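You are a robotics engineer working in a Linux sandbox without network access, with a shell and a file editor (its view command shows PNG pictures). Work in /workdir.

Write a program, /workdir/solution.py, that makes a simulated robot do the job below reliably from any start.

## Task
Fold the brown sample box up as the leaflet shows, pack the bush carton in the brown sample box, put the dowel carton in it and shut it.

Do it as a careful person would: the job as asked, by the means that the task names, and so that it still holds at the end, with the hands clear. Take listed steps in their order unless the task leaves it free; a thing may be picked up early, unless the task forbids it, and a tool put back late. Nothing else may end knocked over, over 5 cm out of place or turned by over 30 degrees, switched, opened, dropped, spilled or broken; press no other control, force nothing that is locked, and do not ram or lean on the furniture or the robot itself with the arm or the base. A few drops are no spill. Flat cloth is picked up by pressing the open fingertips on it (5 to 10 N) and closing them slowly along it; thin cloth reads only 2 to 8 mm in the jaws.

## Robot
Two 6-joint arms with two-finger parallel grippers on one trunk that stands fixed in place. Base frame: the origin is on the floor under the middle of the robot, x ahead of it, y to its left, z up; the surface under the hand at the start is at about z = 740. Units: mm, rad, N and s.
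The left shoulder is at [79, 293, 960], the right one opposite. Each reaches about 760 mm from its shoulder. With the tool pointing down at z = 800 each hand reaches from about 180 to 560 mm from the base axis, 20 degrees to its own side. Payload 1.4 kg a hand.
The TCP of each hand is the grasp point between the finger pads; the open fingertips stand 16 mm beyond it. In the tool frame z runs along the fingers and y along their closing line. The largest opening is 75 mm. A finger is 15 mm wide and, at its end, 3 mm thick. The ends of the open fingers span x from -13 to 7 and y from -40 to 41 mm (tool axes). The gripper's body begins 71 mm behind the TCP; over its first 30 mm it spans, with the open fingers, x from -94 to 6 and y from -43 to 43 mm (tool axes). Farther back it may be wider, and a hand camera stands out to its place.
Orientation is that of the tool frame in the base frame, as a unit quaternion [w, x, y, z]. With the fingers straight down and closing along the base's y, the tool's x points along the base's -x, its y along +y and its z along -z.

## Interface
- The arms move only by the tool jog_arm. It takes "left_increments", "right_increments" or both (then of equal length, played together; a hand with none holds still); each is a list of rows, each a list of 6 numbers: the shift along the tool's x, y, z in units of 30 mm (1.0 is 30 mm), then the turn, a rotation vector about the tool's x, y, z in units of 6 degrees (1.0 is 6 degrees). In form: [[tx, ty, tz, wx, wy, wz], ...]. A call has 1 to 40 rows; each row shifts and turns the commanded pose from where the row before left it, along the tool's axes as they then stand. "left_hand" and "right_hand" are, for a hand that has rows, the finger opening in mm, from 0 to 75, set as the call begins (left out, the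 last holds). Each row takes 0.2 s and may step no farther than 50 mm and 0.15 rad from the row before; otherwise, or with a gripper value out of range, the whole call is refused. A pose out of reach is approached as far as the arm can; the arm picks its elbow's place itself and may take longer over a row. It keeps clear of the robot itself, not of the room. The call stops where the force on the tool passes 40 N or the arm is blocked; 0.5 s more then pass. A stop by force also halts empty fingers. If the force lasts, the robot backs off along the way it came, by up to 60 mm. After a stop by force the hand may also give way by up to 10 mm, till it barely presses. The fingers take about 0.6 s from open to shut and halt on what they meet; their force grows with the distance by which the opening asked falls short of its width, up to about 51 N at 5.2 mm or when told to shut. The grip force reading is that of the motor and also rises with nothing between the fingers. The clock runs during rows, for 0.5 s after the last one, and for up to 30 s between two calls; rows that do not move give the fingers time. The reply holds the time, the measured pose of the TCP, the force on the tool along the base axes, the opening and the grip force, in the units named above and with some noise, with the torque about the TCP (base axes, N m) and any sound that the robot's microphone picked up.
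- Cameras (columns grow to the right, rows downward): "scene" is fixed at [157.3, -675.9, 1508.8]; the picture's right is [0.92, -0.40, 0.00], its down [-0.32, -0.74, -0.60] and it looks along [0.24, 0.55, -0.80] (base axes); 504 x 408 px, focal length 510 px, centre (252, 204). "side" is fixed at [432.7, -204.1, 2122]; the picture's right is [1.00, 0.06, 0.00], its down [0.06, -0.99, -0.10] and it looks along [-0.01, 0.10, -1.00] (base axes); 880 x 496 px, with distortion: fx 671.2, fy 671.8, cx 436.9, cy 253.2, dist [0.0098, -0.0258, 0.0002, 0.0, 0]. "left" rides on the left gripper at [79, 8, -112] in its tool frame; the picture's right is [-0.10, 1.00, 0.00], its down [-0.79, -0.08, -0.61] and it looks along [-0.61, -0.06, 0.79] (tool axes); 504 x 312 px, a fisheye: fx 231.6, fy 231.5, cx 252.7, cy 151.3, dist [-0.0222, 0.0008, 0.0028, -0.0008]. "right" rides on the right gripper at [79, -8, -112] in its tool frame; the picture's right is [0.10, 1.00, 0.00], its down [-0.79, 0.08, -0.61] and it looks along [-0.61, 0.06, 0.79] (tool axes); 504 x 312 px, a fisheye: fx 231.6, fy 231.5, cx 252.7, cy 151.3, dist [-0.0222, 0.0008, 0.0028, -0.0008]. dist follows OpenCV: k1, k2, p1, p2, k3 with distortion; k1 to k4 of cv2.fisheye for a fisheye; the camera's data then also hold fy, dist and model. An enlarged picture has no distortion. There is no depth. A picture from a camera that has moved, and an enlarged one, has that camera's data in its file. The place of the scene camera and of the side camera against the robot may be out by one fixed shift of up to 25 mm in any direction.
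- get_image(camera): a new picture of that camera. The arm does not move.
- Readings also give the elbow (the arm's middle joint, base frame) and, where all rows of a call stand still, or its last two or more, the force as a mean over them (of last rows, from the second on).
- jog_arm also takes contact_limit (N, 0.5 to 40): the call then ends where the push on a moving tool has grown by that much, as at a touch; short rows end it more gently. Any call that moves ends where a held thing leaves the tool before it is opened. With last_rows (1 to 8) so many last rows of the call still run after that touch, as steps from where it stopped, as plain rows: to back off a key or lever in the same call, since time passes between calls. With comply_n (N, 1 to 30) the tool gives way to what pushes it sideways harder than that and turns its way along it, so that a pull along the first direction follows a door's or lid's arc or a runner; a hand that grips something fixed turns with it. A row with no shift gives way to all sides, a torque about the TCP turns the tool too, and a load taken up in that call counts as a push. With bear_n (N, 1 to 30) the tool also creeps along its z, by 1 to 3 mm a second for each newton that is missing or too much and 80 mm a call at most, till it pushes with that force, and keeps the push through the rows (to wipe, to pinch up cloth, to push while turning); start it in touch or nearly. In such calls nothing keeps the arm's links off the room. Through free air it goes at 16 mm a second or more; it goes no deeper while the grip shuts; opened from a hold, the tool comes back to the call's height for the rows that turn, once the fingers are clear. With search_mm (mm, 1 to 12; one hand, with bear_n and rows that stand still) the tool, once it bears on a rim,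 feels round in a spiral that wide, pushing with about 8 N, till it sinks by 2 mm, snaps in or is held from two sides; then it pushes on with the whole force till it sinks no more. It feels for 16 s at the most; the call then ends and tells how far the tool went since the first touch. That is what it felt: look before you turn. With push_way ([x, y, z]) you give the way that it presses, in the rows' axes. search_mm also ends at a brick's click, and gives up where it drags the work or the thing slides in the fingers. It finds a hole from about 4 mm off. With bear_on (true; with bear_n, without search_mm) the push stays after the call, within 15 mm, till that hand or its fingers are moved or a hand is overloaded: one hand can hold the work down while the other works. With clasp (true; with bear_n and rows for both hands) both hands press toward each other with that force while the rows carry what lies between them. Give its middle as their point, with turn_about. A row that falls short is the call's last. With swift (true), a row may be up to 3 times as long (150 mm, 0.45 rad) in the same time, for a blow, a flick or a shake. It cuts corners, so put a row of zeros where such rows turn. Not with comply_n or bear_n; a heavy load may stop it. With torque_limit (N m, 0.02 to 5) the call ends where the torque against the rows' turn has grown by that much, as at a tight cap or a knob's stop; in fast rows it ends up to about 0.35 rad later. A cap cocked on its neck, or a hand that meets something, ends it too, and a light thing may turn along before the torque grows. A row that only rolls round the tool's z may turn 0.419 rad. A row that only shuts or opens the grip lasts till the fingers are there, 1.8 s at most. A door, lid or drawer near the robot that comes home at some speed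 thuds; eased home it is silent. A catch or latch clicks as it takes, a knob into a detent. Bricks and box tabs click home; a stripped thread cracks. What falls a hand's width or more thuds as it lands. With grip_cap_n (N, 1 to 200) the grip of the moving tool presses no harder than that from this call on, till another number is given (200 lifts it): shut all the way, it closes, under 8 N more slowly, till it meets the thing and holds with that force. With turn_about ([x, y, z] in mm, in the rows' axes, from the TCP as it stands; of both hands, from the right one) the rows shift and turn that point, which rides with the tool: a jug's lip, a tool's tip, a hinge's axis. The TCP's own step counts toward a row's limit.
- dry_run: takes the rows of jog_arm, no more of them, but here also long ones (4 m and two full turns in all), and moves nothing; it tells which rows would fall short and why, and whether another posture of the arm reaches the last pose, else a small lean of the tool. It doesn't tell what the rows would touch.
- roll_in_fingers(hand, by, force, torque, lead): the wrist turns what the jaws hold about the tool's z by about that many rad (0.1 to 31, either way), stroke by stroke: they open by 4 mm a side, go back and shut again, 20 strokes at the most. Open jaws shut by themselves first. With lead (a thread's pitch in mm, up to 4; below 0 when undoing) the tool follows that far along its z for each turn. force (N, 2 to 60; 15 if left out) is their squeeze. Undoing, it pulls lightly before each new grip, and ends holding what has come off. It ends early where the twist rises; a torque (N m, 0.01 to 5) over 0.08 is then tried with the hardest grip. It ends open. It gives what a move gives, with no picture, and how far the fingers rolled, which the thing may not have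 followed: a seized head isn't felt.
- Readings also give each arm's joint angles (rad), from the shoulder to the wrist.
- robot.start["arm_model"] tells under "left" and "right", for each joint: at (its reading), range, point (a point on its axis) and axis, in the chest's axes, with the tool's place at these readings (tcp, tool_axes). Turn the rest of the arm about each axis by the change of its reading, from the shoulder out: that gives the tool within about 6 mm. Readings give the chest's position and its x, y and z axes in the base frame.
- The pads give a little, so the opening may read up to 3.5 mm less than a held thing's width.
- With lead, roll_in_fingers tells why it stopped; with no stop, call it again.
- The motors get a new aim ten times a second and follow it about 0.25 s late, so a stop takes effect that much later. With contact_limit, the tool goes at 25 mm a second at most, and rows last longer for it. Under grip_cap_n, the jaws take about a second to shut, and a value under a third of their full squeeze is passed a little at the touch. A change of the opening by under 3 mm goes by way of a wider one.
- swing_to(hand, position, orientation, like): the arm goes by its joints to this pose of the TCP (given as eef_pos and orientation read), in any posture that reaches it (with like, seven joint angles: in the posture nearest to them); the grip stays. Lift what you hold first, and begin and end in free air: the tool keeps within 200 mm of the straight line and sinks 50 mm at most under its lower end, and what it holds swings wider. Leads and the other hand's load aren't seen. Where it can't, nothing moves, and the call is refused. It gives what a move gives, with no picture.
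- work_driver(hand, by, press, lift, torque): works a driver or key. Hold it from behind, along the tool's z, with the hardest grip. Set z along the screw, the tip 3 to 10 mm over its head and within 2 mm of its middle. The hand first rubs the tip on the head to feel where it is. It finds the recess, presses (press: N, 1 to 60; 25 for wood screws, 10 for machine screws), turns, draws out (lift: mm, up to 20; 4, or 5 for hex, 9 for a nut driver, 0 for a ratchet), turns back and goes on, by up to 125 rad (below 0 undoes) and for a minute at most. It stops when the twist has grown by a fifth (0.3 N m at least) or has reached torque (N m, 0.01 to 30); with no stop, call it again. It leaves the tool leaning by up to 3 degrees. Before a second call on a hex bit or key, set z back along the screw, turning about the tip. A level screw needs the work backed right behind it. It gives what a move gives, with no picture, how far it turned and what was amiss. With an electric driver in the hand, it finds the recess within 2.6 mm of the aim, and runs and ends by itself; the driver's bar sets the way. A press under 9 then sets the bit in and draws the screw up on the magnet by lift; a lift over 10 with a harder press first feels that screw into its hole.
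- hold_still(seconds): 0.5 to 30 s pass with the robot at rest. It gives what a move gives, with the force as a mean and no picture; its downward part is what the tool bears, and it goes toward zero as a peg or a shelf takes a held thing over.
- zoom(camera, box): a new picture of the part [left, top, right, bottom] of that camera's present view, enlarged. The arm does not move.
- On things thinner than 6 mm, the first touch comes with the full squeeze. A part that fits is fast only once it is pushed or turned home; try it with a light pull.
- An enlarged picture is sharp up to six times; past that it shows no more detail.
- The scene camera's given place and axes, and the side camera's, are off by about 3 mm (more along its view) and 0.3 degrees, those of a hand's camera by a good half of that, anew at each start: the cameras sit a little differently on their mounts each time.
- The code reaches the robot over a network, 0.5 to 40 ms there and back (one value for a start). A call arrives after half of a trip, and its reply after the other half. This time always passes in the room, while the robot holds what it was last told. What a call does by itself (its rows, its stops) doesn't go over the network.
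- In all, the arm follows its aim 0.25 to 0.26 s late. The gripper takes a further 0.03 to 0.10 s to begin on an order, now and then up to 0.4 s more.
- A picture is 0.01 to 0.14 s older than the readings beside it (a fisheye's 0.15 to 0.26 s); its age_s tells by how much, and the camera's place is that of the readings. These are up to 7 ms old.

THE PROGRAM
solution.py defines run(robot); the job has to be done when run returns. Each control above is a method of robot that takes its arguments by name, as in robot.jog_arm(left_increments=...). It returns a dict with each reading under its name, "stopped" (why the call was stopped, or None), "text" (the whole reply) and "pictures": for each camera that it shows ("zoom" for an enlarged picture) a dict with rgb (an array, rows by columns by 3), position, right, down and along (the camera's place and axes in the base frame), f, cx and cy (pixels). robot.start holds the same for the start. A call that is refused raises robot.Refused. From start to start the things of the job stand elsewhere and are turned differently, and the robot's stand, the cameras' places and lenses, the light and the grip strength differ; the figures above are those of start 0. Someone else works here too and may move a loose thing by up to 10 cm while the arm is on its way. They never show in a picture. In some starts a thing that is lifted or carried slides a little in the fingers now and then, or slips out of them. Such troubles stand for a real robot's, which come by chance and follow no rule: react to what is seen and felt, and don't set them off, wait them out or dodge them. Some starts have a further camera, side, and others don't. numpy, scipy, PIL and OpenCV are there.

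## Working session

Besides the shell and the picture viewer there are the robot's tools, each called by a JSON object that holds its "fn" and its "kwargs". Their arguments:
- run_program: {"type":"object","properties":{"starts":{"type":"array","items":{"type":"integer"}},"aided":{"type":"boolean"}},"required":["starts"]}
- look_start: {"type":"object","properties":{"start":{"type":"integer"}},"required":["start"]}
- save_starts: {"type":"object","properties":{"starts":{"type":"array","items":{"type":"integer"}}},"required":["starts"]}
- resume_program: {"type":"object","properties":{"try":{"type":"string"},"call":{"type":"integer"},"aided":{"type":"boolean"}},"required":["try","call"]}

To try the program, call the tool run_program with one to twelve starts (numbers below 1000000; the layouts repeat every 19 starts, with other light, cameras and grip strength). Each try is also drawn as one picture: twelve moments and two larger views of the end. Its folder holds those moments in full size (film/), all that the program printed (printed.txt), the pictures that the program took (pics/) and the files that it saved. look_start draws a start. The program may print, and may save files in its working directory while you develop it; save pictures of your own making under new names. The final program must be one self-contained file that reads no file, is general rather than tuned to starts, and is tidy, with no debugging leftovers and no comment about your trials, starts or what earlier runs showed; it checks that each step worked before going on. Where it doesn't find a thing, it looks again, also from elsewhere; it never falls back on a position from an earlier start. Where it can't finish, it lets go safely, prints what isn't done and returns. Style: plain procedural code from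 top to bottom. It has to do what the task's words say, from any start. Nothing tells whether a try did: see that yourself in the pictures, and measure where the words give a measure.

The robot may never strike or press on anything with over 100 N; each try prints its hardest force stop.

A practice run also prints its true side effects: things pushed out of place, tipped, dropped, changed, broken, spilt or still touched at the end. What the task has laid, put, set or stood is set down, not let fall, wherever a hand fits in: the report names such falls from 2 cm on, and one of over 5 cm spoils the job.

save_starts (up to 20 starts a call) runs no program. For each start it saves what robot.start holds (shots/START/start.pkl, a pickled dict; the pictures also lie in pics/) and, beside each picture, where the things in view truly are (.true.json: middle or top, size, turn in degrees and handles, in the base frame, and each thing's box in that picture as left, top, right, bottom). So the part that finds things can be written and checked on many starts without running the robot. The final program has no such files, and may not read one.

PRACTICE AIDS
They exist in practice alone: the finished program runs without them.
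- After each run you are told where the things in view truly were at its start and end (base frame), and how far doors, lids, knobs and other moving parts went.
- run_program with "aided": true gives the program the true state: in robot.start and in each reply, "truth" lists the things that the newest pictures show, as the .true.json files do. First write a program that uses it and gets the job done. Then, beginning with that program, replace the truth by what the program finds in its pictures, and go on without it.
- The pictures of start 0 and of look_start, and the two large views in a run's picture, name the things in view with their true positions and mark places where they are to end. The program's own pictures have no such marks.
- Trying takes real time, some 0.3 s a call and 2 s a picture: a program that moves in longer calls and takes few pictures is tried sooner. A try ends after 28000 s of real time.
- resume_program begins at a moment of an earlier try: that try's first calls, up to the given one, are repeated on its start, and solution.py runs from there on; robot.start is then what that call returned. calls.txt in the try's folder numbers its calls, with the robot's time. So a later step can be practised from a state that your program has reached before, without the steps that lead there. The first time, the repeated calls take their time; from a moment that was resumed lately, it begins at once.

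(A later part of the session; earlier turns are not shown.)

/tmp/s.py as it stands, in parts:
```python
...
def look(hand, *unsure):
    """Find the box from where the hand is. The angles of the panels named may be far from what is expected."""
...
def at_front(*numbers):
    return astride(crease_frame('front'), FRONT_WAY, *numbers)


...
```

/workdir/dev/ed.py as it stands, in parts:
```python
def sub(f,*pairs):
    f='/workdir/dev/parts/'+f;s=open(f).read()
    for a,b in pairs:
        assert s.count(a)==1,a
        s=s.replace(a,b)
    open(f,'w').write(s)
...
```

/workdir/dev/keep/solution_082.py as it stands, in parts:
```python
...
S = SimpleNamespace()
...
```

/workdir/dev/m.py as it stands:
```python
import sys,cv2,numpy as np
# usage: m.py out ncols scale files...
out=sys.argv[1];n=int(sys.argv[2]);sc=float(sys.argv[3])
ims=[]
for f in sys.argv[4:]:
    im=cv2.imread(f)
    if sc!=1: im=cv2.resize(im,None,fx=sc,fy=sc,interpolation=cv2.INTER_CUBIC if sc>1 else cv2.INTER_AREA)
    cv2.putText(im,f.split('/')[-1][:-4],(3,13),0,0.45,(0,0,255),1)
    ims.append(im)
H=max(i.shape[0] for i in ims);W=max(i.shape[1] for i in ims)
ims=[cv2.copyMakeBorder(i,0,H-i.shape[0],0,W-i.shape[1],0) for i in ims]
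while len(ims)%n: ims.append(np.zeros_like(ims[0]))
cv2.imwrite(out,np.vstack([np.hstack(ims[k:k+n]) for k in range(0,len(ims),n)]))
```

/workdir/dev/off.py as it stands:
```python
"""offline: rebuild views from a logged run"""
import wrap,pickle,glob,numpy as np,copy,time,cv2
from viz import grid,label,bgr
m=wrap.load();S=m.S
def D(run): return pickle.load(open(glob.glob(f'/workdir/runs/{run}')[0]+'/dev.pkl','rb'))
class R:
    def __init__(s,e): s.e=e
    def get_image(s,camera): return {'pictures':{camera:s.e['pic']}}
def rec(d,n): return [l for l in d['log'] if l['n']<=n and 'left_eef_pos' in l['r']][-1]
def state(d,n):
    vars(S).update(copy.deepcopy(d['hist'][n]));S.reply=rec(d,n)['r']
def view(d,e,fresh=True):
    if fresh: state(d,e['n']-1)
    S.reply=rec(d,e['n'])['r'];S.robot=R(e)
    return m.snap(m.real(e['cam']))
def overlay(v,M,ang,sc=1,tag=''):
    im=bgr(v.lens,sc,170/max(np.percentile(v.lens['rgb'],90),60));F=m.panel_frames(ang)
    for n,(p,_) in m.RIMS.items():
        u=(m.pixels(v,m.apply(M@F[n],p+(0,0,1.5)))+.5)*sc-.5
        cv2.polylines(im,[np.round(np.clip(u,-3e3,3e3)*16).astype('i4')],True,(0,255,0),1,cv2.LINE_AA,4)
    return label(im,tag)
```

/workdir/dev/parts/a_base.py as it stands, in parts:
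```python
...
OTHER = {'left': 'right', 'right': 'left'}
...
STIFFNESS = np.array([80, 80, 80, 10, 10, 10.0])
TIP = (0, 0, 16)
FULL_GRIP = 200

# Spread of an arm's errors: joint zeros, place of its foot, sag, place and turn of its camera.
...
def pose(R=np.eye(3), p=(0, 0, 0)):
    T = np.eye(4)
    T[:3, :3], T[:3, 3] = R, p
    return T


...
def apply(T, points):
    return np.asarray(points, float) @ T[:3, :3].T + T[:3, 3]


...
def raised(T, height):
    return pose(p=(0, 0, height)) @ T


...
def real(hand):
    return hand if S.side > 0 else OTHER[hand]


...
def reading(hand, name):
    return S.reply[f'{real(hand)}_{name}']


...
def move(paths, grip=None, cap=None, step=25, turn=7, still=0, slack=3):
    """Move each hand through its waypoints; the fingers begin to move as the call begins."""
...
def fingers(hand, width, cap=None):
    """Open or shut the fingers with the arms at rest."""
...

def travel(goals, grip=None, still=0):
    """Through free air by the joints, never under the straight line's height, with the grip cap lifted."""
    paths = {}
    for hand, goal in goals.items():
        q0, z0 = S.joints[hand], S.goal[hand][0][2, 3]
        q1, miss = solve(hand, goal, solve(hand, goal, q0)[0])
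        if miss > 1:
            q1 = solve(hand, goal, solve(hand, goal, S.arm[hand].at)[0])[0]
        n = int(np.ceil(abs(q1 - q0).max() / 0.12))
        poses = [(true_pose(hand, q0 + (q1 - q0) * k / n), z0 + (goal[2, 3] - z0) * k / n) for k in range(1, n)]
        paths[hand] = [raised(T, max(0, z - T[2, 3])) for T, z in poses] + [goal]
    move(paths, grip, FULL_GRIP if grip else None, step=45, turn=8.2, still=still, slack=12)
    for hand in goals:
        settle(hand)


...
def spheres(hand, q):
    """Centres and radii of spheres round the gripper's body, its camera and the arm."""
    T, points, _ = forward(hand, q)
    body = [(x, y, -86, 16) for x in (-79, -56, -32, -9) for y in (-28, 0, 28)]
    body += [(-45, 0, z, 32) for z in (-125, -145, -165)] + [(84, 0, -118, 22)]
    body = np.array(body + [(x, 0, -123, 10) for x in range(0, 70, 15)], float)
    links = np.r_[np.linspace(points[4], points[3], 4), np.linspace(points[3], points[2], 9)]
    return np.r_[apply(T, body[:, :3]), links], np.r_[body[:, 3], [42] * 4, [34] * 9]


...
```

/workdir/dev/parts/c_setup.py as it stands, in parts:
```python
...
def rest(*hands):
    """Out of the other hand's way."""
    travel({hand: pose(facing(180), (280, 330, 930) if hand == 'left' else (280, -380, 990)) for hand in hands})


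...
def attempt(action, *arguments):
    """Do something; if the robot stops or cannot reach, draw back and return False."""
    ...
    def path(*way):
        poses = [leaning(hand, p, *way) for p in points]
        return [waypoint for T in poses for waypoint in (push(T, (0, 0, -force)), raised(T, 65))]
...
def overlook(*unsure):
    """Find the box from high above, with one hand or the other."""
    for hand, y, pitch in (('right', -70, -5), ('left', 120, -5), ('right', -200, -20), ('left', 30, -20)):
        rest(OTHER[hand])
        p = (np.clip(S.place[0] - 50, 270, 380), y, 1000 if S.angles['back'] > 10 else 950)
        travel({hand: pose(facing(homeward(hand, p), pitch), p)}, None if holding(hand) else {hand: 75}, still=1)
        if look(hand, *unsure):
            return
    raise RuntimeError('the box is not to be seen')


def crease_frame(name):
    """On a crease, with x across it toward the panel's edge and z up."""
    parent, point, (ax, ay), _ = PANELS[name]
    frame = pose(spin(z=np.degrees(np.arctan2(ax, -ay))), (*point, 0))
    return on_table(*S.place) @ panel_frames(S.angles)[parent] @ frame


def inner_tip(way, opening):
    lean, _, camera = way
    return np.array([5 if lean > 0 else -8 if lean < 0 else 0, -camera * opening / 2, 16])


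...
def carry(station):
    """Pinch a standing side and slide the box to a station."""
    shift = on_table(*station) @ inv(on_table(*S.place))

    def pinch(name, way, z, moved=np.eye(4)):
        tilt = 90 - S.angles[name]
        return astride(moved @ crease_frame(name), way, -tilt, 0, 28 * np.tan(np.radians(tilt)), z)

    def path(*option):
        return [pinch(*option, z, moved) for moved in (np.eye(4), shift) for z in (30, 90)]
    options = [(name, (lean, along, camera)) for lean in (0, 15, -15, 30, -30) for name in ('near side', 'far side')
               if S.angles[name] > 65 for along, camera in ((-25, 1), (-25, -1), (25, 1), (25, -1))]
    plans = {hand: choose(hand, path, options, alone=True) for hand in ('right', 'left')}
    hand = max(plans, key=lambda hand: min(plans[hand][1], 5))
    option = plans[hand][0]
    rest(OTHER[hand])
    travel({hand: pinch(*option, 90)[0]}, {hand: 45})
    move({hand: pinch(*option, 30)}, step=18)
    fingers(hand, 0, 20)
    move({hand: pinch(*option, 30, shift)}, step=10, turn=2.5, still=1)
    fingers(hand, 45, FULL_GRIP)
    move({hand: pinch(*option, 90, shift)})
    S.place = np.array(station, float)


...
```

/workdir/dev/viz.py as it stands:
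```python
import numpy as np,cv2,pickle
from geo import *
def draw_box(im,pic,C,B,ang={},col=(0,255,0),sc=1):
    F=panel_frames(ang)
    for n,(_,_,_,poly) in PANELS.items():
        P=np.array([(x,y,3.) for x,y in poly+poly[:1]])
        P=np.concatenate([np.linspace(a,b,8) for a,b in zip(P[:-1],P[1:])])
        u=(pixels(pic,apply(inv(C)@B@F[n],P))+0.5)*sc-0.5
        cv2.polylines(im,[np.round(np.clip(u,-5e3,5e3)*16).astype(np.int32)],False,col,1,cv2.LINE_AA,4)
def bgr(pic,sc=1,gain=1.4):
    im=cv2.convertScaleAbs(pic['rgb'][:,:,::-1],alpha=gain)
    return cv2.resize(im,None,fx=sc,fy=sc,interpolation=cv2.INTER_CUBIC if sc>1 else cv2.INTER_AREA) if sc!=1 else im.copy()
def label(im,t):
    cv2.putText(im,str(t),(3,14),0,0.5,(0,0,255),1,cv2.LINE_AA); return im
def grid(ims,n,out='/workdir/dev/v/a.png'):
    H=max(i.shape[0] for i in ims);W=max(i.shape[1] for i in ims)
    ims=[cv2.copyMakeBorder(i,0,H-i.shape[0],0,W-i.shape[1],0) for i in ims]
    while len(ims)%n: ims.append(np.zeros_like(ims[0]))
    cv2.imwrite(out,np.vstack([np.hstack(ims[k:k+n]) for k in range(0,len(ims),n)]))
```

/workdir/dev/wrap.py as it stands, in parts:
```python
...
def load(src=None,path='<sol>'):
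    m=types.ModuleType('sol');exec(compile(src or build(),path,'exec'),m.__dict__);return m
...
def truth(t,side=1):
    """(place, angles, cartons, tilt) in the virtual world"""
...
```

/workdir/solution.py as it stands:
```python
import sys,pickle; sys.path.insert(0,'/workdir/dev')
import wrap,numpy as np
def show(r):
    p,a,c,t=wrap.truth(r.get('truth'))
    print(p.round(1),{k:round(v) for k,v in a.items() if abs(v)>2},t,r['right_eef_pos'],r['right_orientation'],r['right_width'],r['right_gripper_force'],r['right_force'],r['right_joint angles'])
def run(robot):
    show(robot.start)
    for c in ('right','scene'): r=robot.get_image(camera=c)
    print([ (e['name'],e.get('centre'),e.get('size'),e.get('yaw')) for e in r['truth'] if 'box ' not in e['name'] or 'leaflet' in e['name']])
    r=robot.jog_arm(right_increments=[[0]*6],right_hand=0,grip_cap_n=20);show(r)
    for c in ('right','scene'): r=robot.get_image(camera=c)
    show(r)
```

{"fn": "resume_program", "kwargs": {"try": "082_start55", "call": 269, "aided": true}}

```text
start 55: the program crashed; ended at 391 s after 5 calls; force stops 2, the hardest at 48 N; side effects: none; picture: runs/084_start55/film.png
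truly, at the start (base frame, mm): brown sample box middle [346.0, -152.0, 741.0], turned -156.0 degrees; bush carton middle [570.0, 213.0, 748.0], turned -19.0 degrees; brown sample box inside top [346.0, -153.0, 743.0], turned -156.0 degrees; dowel carton middle [610.0, 92.0, 748.0], turned -178.0 degrees; brown sample box back wall middle [388.0, -247.0, 741.0], turned to -0.0 degrees (shut 90.0, open 0.0); brown sample box right side middle [237.0, -200.0, 741.0], turned to -0.0 degrees (shut 90.0, open 0.0); brown sample box right back ear middle [279.0, -294.0, 741.0], turned to 0.0 degrees (shut 90.0, open 0.0); brown sample box left side middle [455.0, -103.0, 741.0], turned to -0.0 degrees (shut 90.0, open 0.0); brown sample box front wall middle [303.0, -56.0, 741.0], turned to -0.0 degrees (shut 90.0, open 0.0); brown sample box left back ear middle [496.0, -197.0, 741.0], turned to 0.0 degrees (shut 90.0, open 0.0); brown sample box lid middle [428.0, -337.0, 741.0], turned to 0.0 degrees (shut 90.0, open 0.0); brown sample box wall top middle [291.0, -28.0, 741.0], turned to -0.0 degrees (shut 90.0, open 0.0); brown sample box right front ear middle [195.0, -106.0, 741.0], turned to -0.0 degrees (shut 90.0, open 0.0); brown sample box left front ear middle [413.0, -9.0, 741.0], turned to -0.0 degrees (shut 90.0, open 0.0); brown sample box right lid wing middle [331.0, -384.0, 741.0], turned to 0.0 degrees (shut 90.0, open 0.0); brown sample box inner wall middle [279.0, 0.0, 741.0], turned to -0.0 degrees (shut 90.0, open 0.0)
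truly, at the end (base frame, mm): brown sample box middle [435.0, -23.0, 742.0], turned 175.0 degrees; bush carton middle [312.0, 244.0, 748.0], turned 0.0 degrees; brown sample box inside top [435.0, -24.0, 743.0], turned 175.0 degrees; dowel carton middle [421.0, 243.0, 748.0], turned 180.0 degrees; brown sample box left side middle [537.0, -32.0, 767.0], turned to 66.2 degrees (shut 90.0, open 0.0); brown sample box left back ear middle [528.0, -135.0, 766.0], turned to -0.9 degrees (shut 90.0, open 0.0); brown sample box back wall middle [425.0, -127.0, 742.0], turned to -0.0 degrees (shut 90.0, open 0.0); brown sample box left front ear middle [547.0, 70.0, 766.0], turned to -0.9 degrees (shut 90.0, open 0.0); brown sample box front wall middle [445.0, 81.0, 742.0], turned to 0.1 degrees (shut 90.0, open 0.0); brown sample box left lid wing middle [523.0, -239.0, 742.0], turned to 0.7 degrees (shut 90.0, open 0.0); brown sample box wall top middle [448.0, 112.0, 742.0], turned to -0.1 degrees (shut 90.0, open 0.0); brown sample box lid middle [416.0, -225.0, 742.0], turned to -0.0 degrees (shut 90.0, open 0.0); brown sample box right side middle [319.0, -12.0, 753.0], turned to 25.3 degrees (shut 90.0, open 0.0); brown sample box right back ear middle [310.0, -114.0, 754.0], turned to 0.7 degrees (shut 90.0, open 0.0); brown sample box inner wall middle [451.0, 142.0, 742.0], turned to -0.1 degrees (shut 90.0, open 0.0); box leaflet middle [693.0, -182.0, 873.0], turned -99.0 degrees
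truly, parts that move: brown sample box back wall turns from 90 (shut) to 0 (open) degrees: -0 at the start, -0.1 to 1.1 on the way, -0 at the end; brown sample box right side turns from 90 (shut) to 0 (open) degrees: -0 at the start, -0 to 51.9 on the way, 25.3 at the end; brown sample box right back ear turns from 90 (shut) to 0 (open) degrees: 0 at the start, 0 to 1.2 on the way, 0.7 at the end; brown sample box left side turns from 90 (shut) to 0 (open) degrees: -0 at the start, -0 to 140.6 on the way, 66.2 at the end; brown sample box front wall turns from 90 (shut) to 0 (open) degrees: -0 at the start, -0.1 to 0.8 on the way, 0.1 at the end; brown sample box left back ear turns from 90 (shut) to 0 (open) degrees: 0 at the start, -9.3 to 0.4 on the way, -0.9 at the end; brown sample box lid turns from 90 (shut) to 0 (open) degrees: 0 at the start, -0.4 to 0.1 on the way, -0 at the end; brown sample box wall top turns from 90 (shut) to 0 (open) degrees: -0 at the start, -0.2 to 0.3 on the way, -0.1 at the end
[434.  -22.8 174.7] {'near side': 25, 'far side': 55} 0 [507.5, -41.0, 775.1] [0.09, -0.671, 0.728, 0.107] 44.9 0.1 [9.4, 4.7, 0.5] [0.513, 1.166, 0.0, 0.82, 1.03, 1.321, -0.962]
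[('brown sample box', [434.0, -23.0, 741.0], [183.0, 153.0, 3.0], 175.0), ('bush carton', [312.0, 244.0, 748.0], [85.0, 48.0, 17.0], 0.0), ('dowel carton', [421.0, 243.0, 748.0], [75.0, 46.0, 17.0], 180.0), ('box leaflet', [693.0, -182.0, 873.0], [420.0, 193.0, 265.0], -99.0)]
[435.  -22.6 174.7] {'near side': 25, 'far side': 66} 0 [512.3, -38.7, 787.1] [0.104, -0.673, 0.725, 0.103] 0.0 0.0 [-11.4, -6.1, 0.1] [0.513, 1.136, 0.0, 0.831, 1.016, 1.323, -0.963]
Traceback (most recent call last):
  File "solution.py", line 12, in run
    show(r)
    ~~~~^^^
  File "solution.py", line 5, in show
    print(p.round(1),{k:round(v) for k,v in a.items() if abs(v)>2},t,r['right_eef_pos'],r['right_orientation'],r['right_width'],r['right_gripper_force'],r['right_force'],r['right_joint angles'])
                                                                     ~^^^^^^^^^^^^^^^^^
KeyError: 'right_eef_pos'
```

```bash
cd /workdir; cp dev/keep/solution_082.py solution.py; ls runs/084_start55/pics/*.png; python3 dev/m.py dev/v/a.png 2 1.3 $(ls runs/084_start55/pics/*.png | grep -E 'right|scene' | tail -4)
```

```text
runs/084_start55/pics/310_right.png
runs/084_start55/pics/311_scene.png
runs/084_start55/pics/313_right.png
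runs/084_start55/pics/314_scene.png
```

View /workdir/dev/v/a.png

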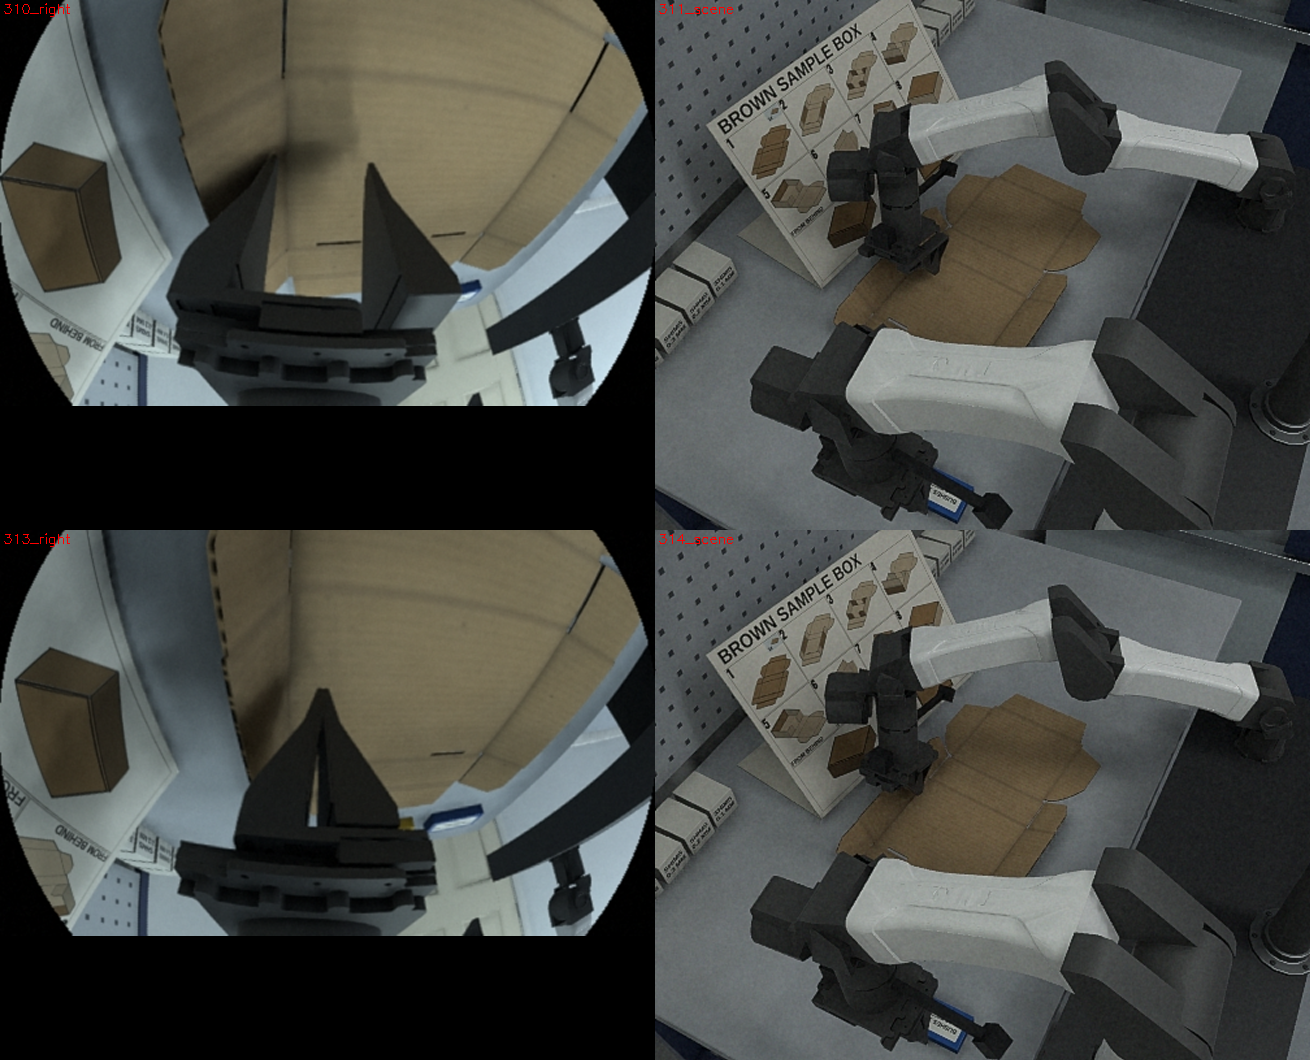

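```bash
cd /workdir; python3 - <<'EOF'
import re
L=[l.split() for l in open('/workdir/runs/082_start46/calls.txt')]
out=[];cur=[]
for l in L:
    cur.append(l)
    if l[3]=='get_image':
        out.append(f"{cur[-1][0]}@{float(cur[-1][1]):.0f}:{len(cur)}{'w' if any(c[3]=='hold_still' for c in cur) else ''}");cur=[]
print(' '.join(out))
EOF
grep -n "choose" runs/083_start46/notes.txt | head -30; grep -h "fell short\|out of reach" -r runs/0[78]*/printed.txt | cut -c1-220 | sort | uniq -c | sort -rn | head -20
```

```text
2@3:2 3@3:1 5@4:2 6@4:1 8@6:2 9@6:1 11@8:2 12@8:1 15@14:3 25@27:10 34@44:9 36@46:2 37@46:1 39@49:2 40@49:1 42@51:2 43@51:1 45@54:2 46@54:1 48@58:2 49@58:1 51@60:2 52@60:1 55@70:3 71@96:16w 88@125:17w 98@152:10w 108@165:10 111@169:3 125@188:14 141@210:16w 162@239:21w 172@262:10w 190@289:18w 200@302:10 203@305:3 216@342:13w 230@374:14w 233@380:3 248@400:15 265@422:17w 281@444:16w 284@448:3 297@485:13w 311@517:14w 349@607:38w 352@615:3 369@638:17w 387@664:18w 397@694:10w 401@705:4 415@723:14 431@746:16w 448@770:17w 464@792:16w 470@801:6 476@812:6 482@822:6 488@832:6 498@862:10w 516@889:18w 526@904:10 529@908:3 546@932:17w 562@954:16w 578@977:16w 581@981:3 595@1010:14w 606@1041:11w 609@1046:3 615@1059:6 621@1065:6 624@1069:3 630@1078:6 636@1085:6 639@1091:3 645@1105:6 668@1146:23w
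      8 could not draw back: a row fell short
      7 move_carton: a row fell short
      4 bend: a row fell short
      1 tuck_lid: a row fell short
      1   [826] ['attempt', 'tuck_lid'] left hand out of reach, approached as far as the arm can: row 9 (row 9: the arm would meet the other arm; short by 15.0 mm and 0.0 rad)
      1   [48] ['see_carton', 'travel'] right hand out of reach, approached as far as the arm can: row 1 (row 1: the arm would meet the other arm; short by 32.0 mm and 0.14 rad)
      1   [47] ['attempt', 'retreat'] left hand out of reach, approached as far as the arm can: row 1 (row 1: the arm would meet the other arm; short by 24.0 mm and 0.0 rad)
      1   [475] ['raise_panel', 'attempt'] right hand out of reach, approached as far as the arm can: row 1 (row 1: the arm can't take that pose from this posture; short by 0.0 mm and 0.087 rad)
      1   [45] ['see_carton', 'travel'] right hand out of reach, approached as far as the arm can: row 1 (row 1: the arm would meet the other arm; short by 32.0 mm and 0.14 rad)
      1   [44] ['attempt', 'retreat'] left hand out of reach, approached as far as the arm can: row 1 (row 1: the arm would meet the other arm; short by 25.0 mm and 0.0 rad)
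      1   [42] ['see_carton', 'travel'] right hand out of reach, approached as far as the arm can: row 1 (row 1: the arm would meet the other arm; short by 31.0 mm and 0.14 rad)
      1   [41] ['attempt', 'retreat'] left hand out of reach, approached as far as the arm can: row 1 (row 1: the arm would meet the other arm; short by 25.0 mm and 0.0 rad)
      1   [39] ['see_carton', 'travel'] right hand out of reach, approached as far as the arm can: row 1 (row 1: the arm would meet the other arm; short by 32.0 mm and 0.14 rad)
      1   [38] ['attempt', 'retreat'] left hand out of reach, approached as far as the arm can: row 1 (row 1: the arm would meet the other arm; short by 25.0 mm and 0.0 rad)
      1   [36] ['see_carton', 'travel'] right hand out of reach, approached as far as the arm can: row 1 (row 1: the arm would meet the other arm; short by 32.0 mm and 0.14 rad)
      1   [35] ['attempt', 'retreat'] left hand out of reach, approached as far as the arm can: row 1 (row 1: the arm would meet the other arm; short by 25.0 mm and 0.0 rad)
      1   [33] ['see_carton', 'travel'] right hand out of reach, approached as far as the arm can: row 1 (row 1: the arm would meet the other arm; short by 32.0 mm and 0.14 rad)
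      1   [32] ['attempt', 'retreat'] left hand out of reach, approached as far as the arm can: row 1 (row 1: the arm would meet the other arm; short by 17.0 mm and 0.0 rad)
      1   [30] ['move_carton', 'set_down'] left hand out of reach, approached as far as the arm can: row 2 (row 2: the arm would meet the other arm; short by 10.0 mm and 0.0 rad)
```

```bash
cd /workdir; sed -n 464,471p runs/082_start46/calls.txt; cat > solution.py <<'EOF'
import sys,pickle; sys.path.insert(0,'/workdir/dev')
import wrap,numpy as np
def run(robot):
    r=robot.start
    print('\n'.join(l[:200] for l in r['text'].split('\n') if not l.startswith('truth')))
    p,a,c,t=wrap.truth(r.get('truth'));print(p,{k:round(v) for k,v in a.items()})
    pickle.dump({k:v for k,v in r.items() if k!='pictures'},open('r.pkl','wb'))
EOF
```

```text
464 792.2 s get_image
465 794.8 s jog_arm
466 795.7 s jog_arm
467 796.9 s jog_arm
468 798.6 s jog_arm
469 801.1 s jog_arm
470 801.1 s get_image
471 803.7 s jog_arm
```

{"fn": "resume_program", "kwargs": {"try": "082_start46", "call": 466, "aided": true}}

```text
start 46: the program ran to its end; ended at 796 s after 0 calls; force stops 0; side effects: none; picture: runs/085_start46/film.png
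truly, at the start (base frame, mm): brown sample box middle [356.0, -63.0, 741.0], turned -163.0 degrees; bush carton middle [461.0, 337.0, 748.0], turned 80.0 degrees; brown sample box inside top [356.0, -65.0, 743.0], turned -163.0 degrees; dowel carton middle [468.0, 195.0, 748.0], turned -1.0 degrees; brown sample box lid flap middle [441.0, -349.0, 741.0], turned to 0.0 degrees (shut 90.0, open 0.0); brown sample box inner wall middle [308.0, 95.0, 741.0], turned to -0.0 degrees (shut 90.0, open 0.0); brown sample box right lid wing middle [311.0, -292.0, 741.0], turned to 0.0 degrees (shut 90.0, open 0.0); brown sample box wall top middle [317.0, 66.0, 741.0], turned to -0.0 degrees (shut 90.0, open 0.0); brown sample box front wall middle [326.0, 36.0, 741.0], turned to -0.0 degrees (shut 90.0, open 0.0); brown sample box left front ear middle [440.0, 69.0, 741.0], turned to -0.0 degrees (shut 90.0, open 0.0); brown sample box lid middle [414.0, -258.0, 741.0], turned to 0.0 degrees (shut 90.0, open 0.0); brown sample box right front ear middle [212.0, 1.0, 741.0], turned to -0.0 degrees (shut 90.0, open 0.0); brown sample box right back ear middle [271.0, -196.0, 741.0], turned to 0.0 degrees (shut 90.0, open 0.0); brown sample box left lid wing middle [518.0, -231.0, 741.0], turned to 0.0 degrees (shut 90.0, open 0.0); brown sample box left side middle [470.0, -29.0, 741.0], turned to -0.0 degrees (shut 90.0, open 0.0); brown sample box back wall middle [386.0, -163.0, 741.0], turned to -0.0 degrees (shut 90.0, open 0.0)
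truly, at the end (base frame, mm): brown sample box middle [378.0, -19.0, 742.0], turned 178.0 degrees; bush carton middle [461.0, 337.0, 748.0], turned 80.0 degrees; brown sample box inside top [378.0, -21.0, 743.0], turned 178.0 degrees; dowel carton middle [308.0, 251.0, 748.0], turned 1.0 degrees; brown sample box right lid wing middle [269.0, -223.0, 755.0], turned to 41.4 degrees (shut 90.0, open 0.0); brown sample box lid middle [371.0, -223.0, 741.0], turned to 0.0 degrees (shut 90.0, open 0.0); brown sample box right back ear middle [313.0, -92.0, 770.0], turned to 87.9 degrees (shut 90.0, open 0.0); brown sample box lid flap middle [368.0, -317.0, 742.0], turned to 1.2 degrees (shut 90.0, open 0.0); brown sample box back wall middle [374.0, -124.0, 742.0], turned to -0.0 degrees (shut 90.0, open 0.0); brown sample box right side middle [286.0, -17.0, 769.0], turned to 88.7 degrees (shut 90.0, open 0.0); brown sample box left lid wing middle [459.0, -229.0, 762.0], turned to 87.9 degrees (shut 90.0, open 0.0); brown sample box left back ear middle [438.0, -95.0, 770.0], turned to 89.9 degrees (shut 90.0, open 0.0); brown sample box right front ear middle [317.0, 56.0, 770.0], turned to 89.6 degrees (shut 90.0, open 0.0); brown sample box wall top middle [380.0, 54.0, 797.0], turned to 79.9 degrees (shut 90.0, open 0.0); brown sample box inner wall middle [380.0, 50.0, 771.0], turned to 99.3 degrees (shut 90.0, open 0.0); brown sample box left side middle [470.0, -22.0, 769.0], turned to 88.7 degrees (shut 90.0, open 0.0)
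truly, parts that move: brown sample box lid flap turns from 90 (shut) to 0 (open) degrees: 0 at the start, 0 to 1.6 on the way, 1.2 at the end; brown sample box inner wall turns from 90 (shut) to 0 (open) degrees: -0 at the start, -0.1 to 122.9 on the way, 99.3 at the end; brown sample box right lid wing turns from 90 (shut) to 0 (open) degrees: 0 at the start, 0 to 76 on the way, 41.4 at the end; brown sample box wall top turns from 90 (shut) to 0 (open) degrees: -0 at the start, -0.7 to 81.3 on the way, 79.9 at the end; brown sample box front wall turns from 90 (shut) to 0 (open) degrees: -0 at the start, -1.7 to 90.6 on the way, 89.6 at the end; brown sample box left front ear turns from 90 (shut) to 0 (open) degrees: -0 at the start, -14.1 to 138.1 on the way, 89.6 at the end; brown sample box lid turns from 90 (shut) to 0 (open) degrees: 0 at the start, -2.3 to 0.6 on the way, 0 at the end; brown sample box right front ear turns from 90 (shut) to 0 (open) degrees: -0 at the start, -10.8 to 135.7 on the way, 89.6 at the end
time_s: 795.7
left_eef_pos: [278.9, 359.1, 929.1]
left_orientation: [0.011, -0.006, 1.0, -0.004]
left_force: [-0.8, -0.9, -0.4]
left_wrist_torque: [0.03, 0.0, 0.05]
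left_width: 74.8
left_gripper_force: 0.0
left_joint angles: [-0.232, -0.003, 0.0, 2.03, 1.098, 1.557, -0.22]
left_elbow: [78.1, 303.9, 1224.0]
right_eef_pos: [212.1, -241.9, 844.0]
right_orientation: [-0.026, -0.177, 0.983, 0.029]
right_force: [0.2, 0.0, -0.1]
right_wrist_torque: [-0.03, 0.03, 0.01]
right_width: 57.7
right_gripper_force: 0.1
right_joint angles: [0.312, -0.042, 0.0, 2.45, 0.778, 1.506, -0.045]
right_elbow: [67.8, -297.1, 1223.9]
left joints allow a turn about the tool's z of: [1.92, -2.443]
chest position: [0.1, -0.2, 960.1]
chest axes: [[1.0, 0.0, 0.0], [0.0, 1.0, 0.0], [0.0, 0.0, 1.0]]
[377.55199405 -19.38296761 178.34607465] {'near side': 89, 'far side': 89, 'near front ear': 90, 'near back ear': 88, 'far back ear': 90, 'top': 80, 'inner': 99, 'back': 0, 'lid': 0, 'near wing': 41, 'far wing': 88, 'flap': 1}
```

```bash
cd /workdir; cp dev/keep/solution_082.py solution.py; cd dev; python3 - <<'EOF'
from off import *
d=D('083_start55');last=None
for l in d['log']:
    c=wrap.truth(l['r'].get('truth'))[2].get('dowel')
    if c is None: continue
    if last is None or np.linalg.norm((c-last)[[0,1,3]])>2:
        print(l['n'],l['stack'][-5:],c,l['r'].get('left_eef_pos'),l['r'].get('left_width'));last=c
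state(d,100);print(S.arm['right'].points[:3],S.arm['right'].low,S.arm['right'].high)
EOF
```

```text
1 ['find_blank', 'survey', 'travel', 'move', 'play'] [ 610.   92. -178.  748.    0.] [292.8, 199.5, 990.2] 75.0
37 ['bring_in_reach', 'slide_carton', 'slide', 'move', 'play'] [ 464.  146. -178.  748.    0.] [456.1, 149.5, 770.2] 0.0
46 ['attempt', 'move_carton', 'pick', 'move', 'play'] [ 461.  148. -178.  767.    1.] [460.7, 149.2, 775.6] 45.6
47 ['attempt', 'move_carton', 'travel', 'move', 'play'] [417. 242. 180. 786.   1.] [417.3, 242.6, 794.0] 45.6
48 ['attempt', 'move_carton', 'set_down', 'move', 'play'] [421. 242. 180. 749.   0.] [420.5, 243.3, 755.6] 45.6
389 ['roll_front', 'sweep_front', 'sweep', 'move', 'play'] [422. 212. 178. 748.   0.] [325.8, 104.1, 812.1] 0.0
417 ['roll_front', 'sweep_front', 'sweep', 'move', 'play'] [419. 182. 169. 748.   0.] [322.2, 88.2, 816.3] 0.0
[[  60.  -300.1  919.3]
 [  78.8 -293.3  960.2]
 [ 159.2 -264.6 1210. ]] [-2.58309 -1.53589  0.03491 -1.53589  0.03491 -2.05949] [3.01942 2.05949 3.05433 1.53589 3.10669 2.05949]
```

```bash
cd /workdir/dev; python3 - <<'EOF'
from off import *
d=D('083_start55');state(d,388)
for x in (135,125):
  T=m.at_front(-42,0,x,6)[0]
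  for name,p in dict(tipA=(7,3,16),tipB=(-13,3,16),tipC=(-13,-3,16),rootA=(6,23,-71),rootB=(6,-23,-71),rootC=(-94,23,-71),rootD=(-94,-23,-71),bodyC=(-94,43,-71),bodyD=(-94,-43,-71),cam=(84,0,-118)).items():
    print(x,name,(m.apply(T,p)-(0,0,740)).round())
print(S.place,S.cartons)
import glob
for run in sorted(glob.glob('/workdir/runs/08[03]_*')+glob.glob('/workdir/runs/075_*')):
    d=pickle.load(open(run+'/dev.pkl','rb'));side=d['hist'][max(d['hist'])]['side'];last={};out=[]
    for l in d['log']:
        p,a,cs,_=wrap.truth(l['r'].get('truth'),side)
        for n,c in cs.items():
            if n in last and np.linalg.norm((c-last[n])[:2])>3 and not {'move_carton','put_in','tuck_lid','carry'}&set(l['stack']): out.append(f"{l['n']} {l['stack'][-5:-2]} {n} {last[n][:2]}->{c[:2]}")
            last[n]=c
    print(run[-11:],out)
EOF
```

```text
135 tipA [320. 195.   8.]
135 tipB [338. 189.   3.]
135 tipC [338. 185.   7.]
135 rootA [358. 262.  54.]
135 rootB [356. 228.  85.]
135 rootC [449. 232.  27.]
135 rootD [447. 197.  57.]
135 bodyC [450. 246.  13.]
135 bodyD [446. 183.  71.]
135 cam [305. 297. 124.]
125 tipA [320. 185.   8.]
125 tipB [338. 179.   3.]
125 tipC [338. 175.   7.]
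125 rootA [357. 252.  54.]
125 rootB [355. 218.  85.]
125 rootC [448. 222.  27.]
125 rootD [446. 187.  57.]
125 bodyC [449. 236.  13.]
125 bodyD [445. 173.  71.]
125 cam [304. 287. 124.]
[369.24050407 -25.28049538 176.63448207] {'bush': array([310., 250., 180.]), 'dowel': array([420., 250.,   0.])}
/075_start0 []
075_start18 []
/075_start3 []
/075_start5 []
080_start28 []
080_start29 []
080_start30 []
080_start31 ["350 ['roll_front', 'sweep_front', 'sweep'] bush [415. 247.]->[417. 222.]"]
080_start32 []
080_start33 []
080_start34 []
080_start42 []
083_start40 []
083_start46 []
083_start54 []
083_start55 ["389 ['roll_front', 'sweep_front', 'sweep'] dowel [421. 242.]->[422. 212.]", "417 ['roll_front', 'sweep_front', 'sweep'] dowel [422. 212.]->[419. 182.]"]
```

```bash
cd /workdir/dev; cat > /tmp/sides.py <<'EOF'
import sys;sys.path.insert(0,'/workdir/dev')
from off import *
from multiprocessing import Pool
def one(run):
    d=pickle.load(open(run+'/dev.pkl','rb'));out=[]
    for e in d['pics']:
        st=e['stack']
        if 'look' not in st and 'lk' not in st: continue
        state(d,e['n']-1)
        if S.angles['far side']<70 or S.angles['front']>10: continue
        kind='over' if 'overlook' in st else 'along' if 'look_along' in st else 'inspect' if 'fold_sides' in st else None
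        if not kind: continue
        p,a,_,_=wrap.truth([l for l in d['log'] if l['n']==e['n']][0]['r'].get('truth'),S.side)
        if p is None: continue
        h=m.real(e['cam'])
        base=() if kind=='over' else ('near side',) if kind=='inspect' else (('near back ear','far back ear') if h=='right' else ('near front ear','far front ear'))
        extra=('far side',) if kind=='inspect' else ('far side','near side')
        res=[]
        for u,off in ((base,0),(base+extra,0),(base+extra,15)):
            state(d,e['n']-1);S.robot=R(e);S.angles['far side']+=off
            ok=m.look(h,*u);res.append([ok,*((S.place-p+180)%360-180),*[S.angles[n]-a.get(n,np.nan) for n in ('far side','near side')],max([abs(S.angles[n]-a.get(n,S.angles[n])) for n in base],default=0)])
        out.append((kind,np.array(res,float)))
    g=np.median([r[0,1:4] for k,r in out],0)
    for k,r in out: r[:,1:4]-=g
    return out
runs=sorted(glob.glob('/workdir/runs/08[03]_*'))
res=sum(Pool(4).map(one,runs),[])
for kind in ('inspect','over','along'):
    A=np.array([r for k,r in res if k==kind]);print(kind,len(A),'ok dx dy dyaw far near named')
    for i in range(3): print('  ',i,'mean',np.nanmean(A[:,i],0).round(2),'sd',np.nanstd(A[:,i],0).round(1),'max',np.nanmax(abs(A[:,i]),0).round(1))
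EOF
OMP_NUM_THREADS=1 OPENBLAS_NUM_THREADS=1 timeout 570 python3 /tmp/sides.py; nproc
```

```text
inspect 87 ok dx dy dyaw far near named
   0 mean [ 1.   -0.38  1.1   0.03  1.18  0.14  1.1 ] sd [0.  0.9 1.5 0.2 1.3 1.4 0.8] max [1.  3.3 4.2 0.5 3.  5.3 5.3]
   1 mean [ 1.   -0.34  1.2   0.02 -0.27  0.2   1.07] sd [0.  0.9 1.4 0.2 1.2 1.3 0.8] max [1.  3.8 4.1 0.5 3.8 5.4 5.4]
   2 mean [ 1.   -0.17  1.2   0.02 -0.13 -0.6   1.66] sd [0.  1.3 1.5 0.2 1.5 5.6 5.3] max [ 1.   8.4  4.1  0.6  8.1 50.  50. ]
over 28 ok dx dy dyaw far near named
   0 mean [ 1.   -1.47 -0.12 -0.05  1.55  0.31  0.  ] sd [0.  1.6 1.  0.2 0.6 0.8 0. ] max [1.  5.9 2.9 0.5 3.  2.  0. ]
   1 mean [ 1.   -1.06 -0.34 -0.06  0.2   1.11  0.  ] sd [0.  1.  1.  0.2 0.4 0.8 0. ] max [1.  2.9 2.8 0.5 1.  2.7 0. ]
   2 mean [ 1.   -0.87 -0.41 -0.06  0.34  1.15  0.  ] sd [0.  0.9 1.  0.2 0.3 0.8 0. ] max [1.  2.3 3.1 0.5 1.  2.6 0. ]
along 72 ok dx dy dyaw far near named
   0 mean [ 1.    1.07 -0.67  0.02  2.9   2.31  1.9 ] sd [0.  0.9 1.  0.2 1.2 0.9 1.5] max [1.  3.6 2.7 0.6 4.8 3.7 5.9]
   1 mean [ 1.    1.06 -0.68  0.01  0.91  0.43  1.92] sd [0.  0.9 1.1 0.2 0.4 0.4 1.5] max [1.  3.4 2.9 0.6 2.3 1.6 6.1]
   2 mean [ 1.    1.07 -0.68  0.01  0.9   0.41  1.94] sd [0.  0.9 1.1 0.2 0.4 0.3 1.5] max [1.  3.4 2.9 0.7 2.3 1.5 6.1]
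2
```

```bash
cd /workdir/dev; cat ed.py; python3 - <<'EOF'
from off import *
for run in sorted(glob.glob('/workdir/runs/08[03]_*')+glob.glob('/workdir/runs/075_*')):
    d=pickle.load(open(run+'/dev.pkl','rb'));side=d['hist'][max(d['hist'])]['side'];out=[]
    seq=[];prev=None
    for l in d['log']:
        if 'crease_lid' not in l['stack']: continue
        k=[s for s in ('lift','bend','flatten','inspect') if s in l['stack']]
        k=k[0] if k else None
        a=wrap.truth(l['r'].get('truth'),side)[1]
        if k!=prev and k: seq.append([k,[]])
        if k: seq[-1][1].append((a.get('far wing',np.nan),a.get('near wing',np.nan),l['n']))
        prev=k
    for w,i in (('far',0),('near',1)):
        for j,(k,v) in enumerate(seq):
            v=np.array(v)
            if k=='flatten' and np.nanmax(v[:,i])>100:
                n=int(seq[j+1][1][-1][2]);out.append(f"{w} {v[0,i]:.0f}>{np.nanmax(v[:,i]):.0f}>{seq[j+1][1][-1][i]:.1f}(est {d['hist'][n]['angles'][w+' wing']:.1f})")
    end=[wrap.truth(l['r'].get('truth'),side)[1] for l in d['log'] if 'swing_lid' in l['stack']][:1] or [a]
    print(run[-11:],' | '.join(out),'END',end[0].get('far wing'),end[0].get('near wing'))
EOF
```

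```text
def sub(f,*pairs):
    f='/workdir/dev/parts/'+f;s=open(f).read()
    for a,b in pairs:
        assert s.count(a)==1,a
        s=s.replace(a,b)
    open(f,'w').write(s)
def cut(f,a,b):
    s=open('/workdir/dev/parts/'+f).read();return s[s.index(a):s.index(b)]
/075_start0 near 79>152>90.5(est 91.3) END 87.3 90.3
075_start18 near 78>147>87.3(est 87.8) END 86.6 87.2
/075_start3 near 78>150>89.1(est 89.3) END 86.4 89.0
/075_start5 near 78>152>90.3(est 91.0) END 86.6 90.2
080_start28 near 79>153>91.0(est 91.6) END 87.1 90.9
080_start29 far 83>147>87.7(est 90.1) | near 79>148>88.2(est 89.2) END 87.3 88.0
080_start30 near 80>151>90.2(est 90.6) END 87.2 90.1
080_start31 near 79>152>90.7(est 91.0) END 87.0 90.5
080_start32 near 79>154>91.8(est 92.3) END 89.3 91.7
080_start33 near 79>150>89.1(est 90.0) END 84.6 89.0
080_start34 near 78>157>93.9(est 94.5) END 87.5 93.8
080_start42 near 79>155>92.3(est 93.2) END 86.7 92.2
083_start40 near 78>156>92.6(est 93.6) END 88.4 92.5
083_start46 near 80>157>93.6(est 94.1) END 88.0 93.5
083_start54 near 79>155>92.5(est 93.5) END 88.2 92.4
083_start55 far 82>144>85.9(est 87.7) | near 80>148>88.3(est 89.4) END 85.4 88.2
```

```bash
cd /workdir/dev; grep -n "def travel\|def carry\|def bring_to\|def inspect\|def look_along\|def see_box\|def overlook\|def sweep_front\|def raise_panel\|def spheres\|^TIP" parts/*.py; python3 - <<'EOF'
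from ed import *
sub('a_base.py',
("TIP = (0, 0, 16)\n","TIP = (0, 0, 16)\nCAMERA = (84, 0, -118)\n"),
("[(84, 0, -118, 22)]","[(*CAMERA, 22)]"),
('''def travel(goals, grip=None, still=0):
''','''def off_shoulder(hand, T):
    """The pose, shifted outward as far as the camera needs to swing past the arm's own shoulder."""
    outward = (apply(T, CAMERA) - S.arm[hand].points[0]) * (1, 1, 0)
    return pose(p=outward * max(0, 115 / np.linalg.norm(outward) - 1)) @ T


def travel(goals, grip=None, still=0):
'''),
("paths[hand] = [raised(T, max(0, z - T[2, 3])) for T, z in poses] + [goal]",
 "paths[hand] = [off_shoulder(hand, raised(T, max(0, z - T[2, 3]))) for T, z in poses] + [goal]"))
sub('c_setup.py',
('''    raise RuntimeError('the box is not to be seen')
''','''    raise RuntimeError('the box is not to be seen')


def glance(hand, T, unsure):
    travel({hand: T}, {hand: 75}, still=1)
    return look(hand, *unsure)


def find_box(hand, T, *unsure):
    """Look at the box from this pose; where that fails, from high above."""
    if not attempt(glance, hand, T, unsure):
        overlook(*unsure)
        rest(OTHER[hand])
'''),
('''    """Pinch a standing side and slide the box to a station."""
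''','''    """Pinch a standing side and slide the box to a station. False if the fingers missed the side."""
'''),
("for name in ('near side', 'far side')\n","for name in SIDES\n"),
('''    travel({hand: pinch(*option, 90)[0]}, {hand: 45})
    move({hand: pinch(*option, 30)}, step=18)
    fingers(hand, 0, 20)
    move({hand: pinch(*option, 30, shift)}, step=10, turn=2.5, still=1)
    fingers(hand, 45, FULL_GRIP)
    move({hand: pinch(*option, 90, shift)})
    S.place = np.array(station, float)
''','''    travel({hand: pinch(*option, 90)[0]}, {hand: 52})
    move({hand: pinch(*option, 30)}, step=18)
    fingers(hand, 0, 20)
    pinched = reading(hand, 'width') > 0.8
    if pinched:
        move({hand: pinch(*option, 30, shift)}, step=10, turn=2.5, still=1)
        S.place = np.array(station, float)
    fingers(hand, 45 if pinched else 0, FULL_GRIP)
    move({hand: raised(S.goal[hand][0], 60)})
    return pinched
'''))
EOF
python3 - <<'EOF'
import pickle,glob,numpy as np
W=[]
for run in sorted(glob.glob('/workdir/runs/08[03]_*')+glob.glob('/workdir/runs/07[45]_*')):
    d=pickle.load(open(run+'/dev.pkl','rb'))
    for l in d['log']:
        if 'carry' in l['stack'] and l['args'].get('grip_cap_n')==20:
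            h='left' if 'left_hand' in l['args'] else 'right';W.append((l['r'][h+'_width'],l['r'][h+'_gripper_force']))
W=np.array(W);print(len(W),np.percentile(W,[0,5,25,50,75,100],axis=0).T)
EOF
```

```text
parts/a_base.py:23:TIP = (0, 0, 16)
parts/a_base.py:367:def travel(goals, grip=None, still=0):
parts/a_base.py:398:def spheres(hand, q):
parts/c_setup.py:291:def overlook(*unsure):
parts/c_setup.py:323:def carry(station):
parts/c_setup.py:352:def bring_to(station, shift=12, turn=3):
parts/d_fold.py:130:def inspect(name):
parts/d_fold.py:140:def raise_panel(name, station, wanted, roll=0, least=None):
parts/d_fold.py:208:def look_along(hand, y, *unsure):
parts/d_fold.py:250:def sweep_front():
parts/e_shut.py:25:def see_box(*unsure):
137 [[ 0.    2.    2.1   2.4   2.5   2.7 ]
 [ 0.1  17.46 20.6  23.   55.   60.3 ]]
```

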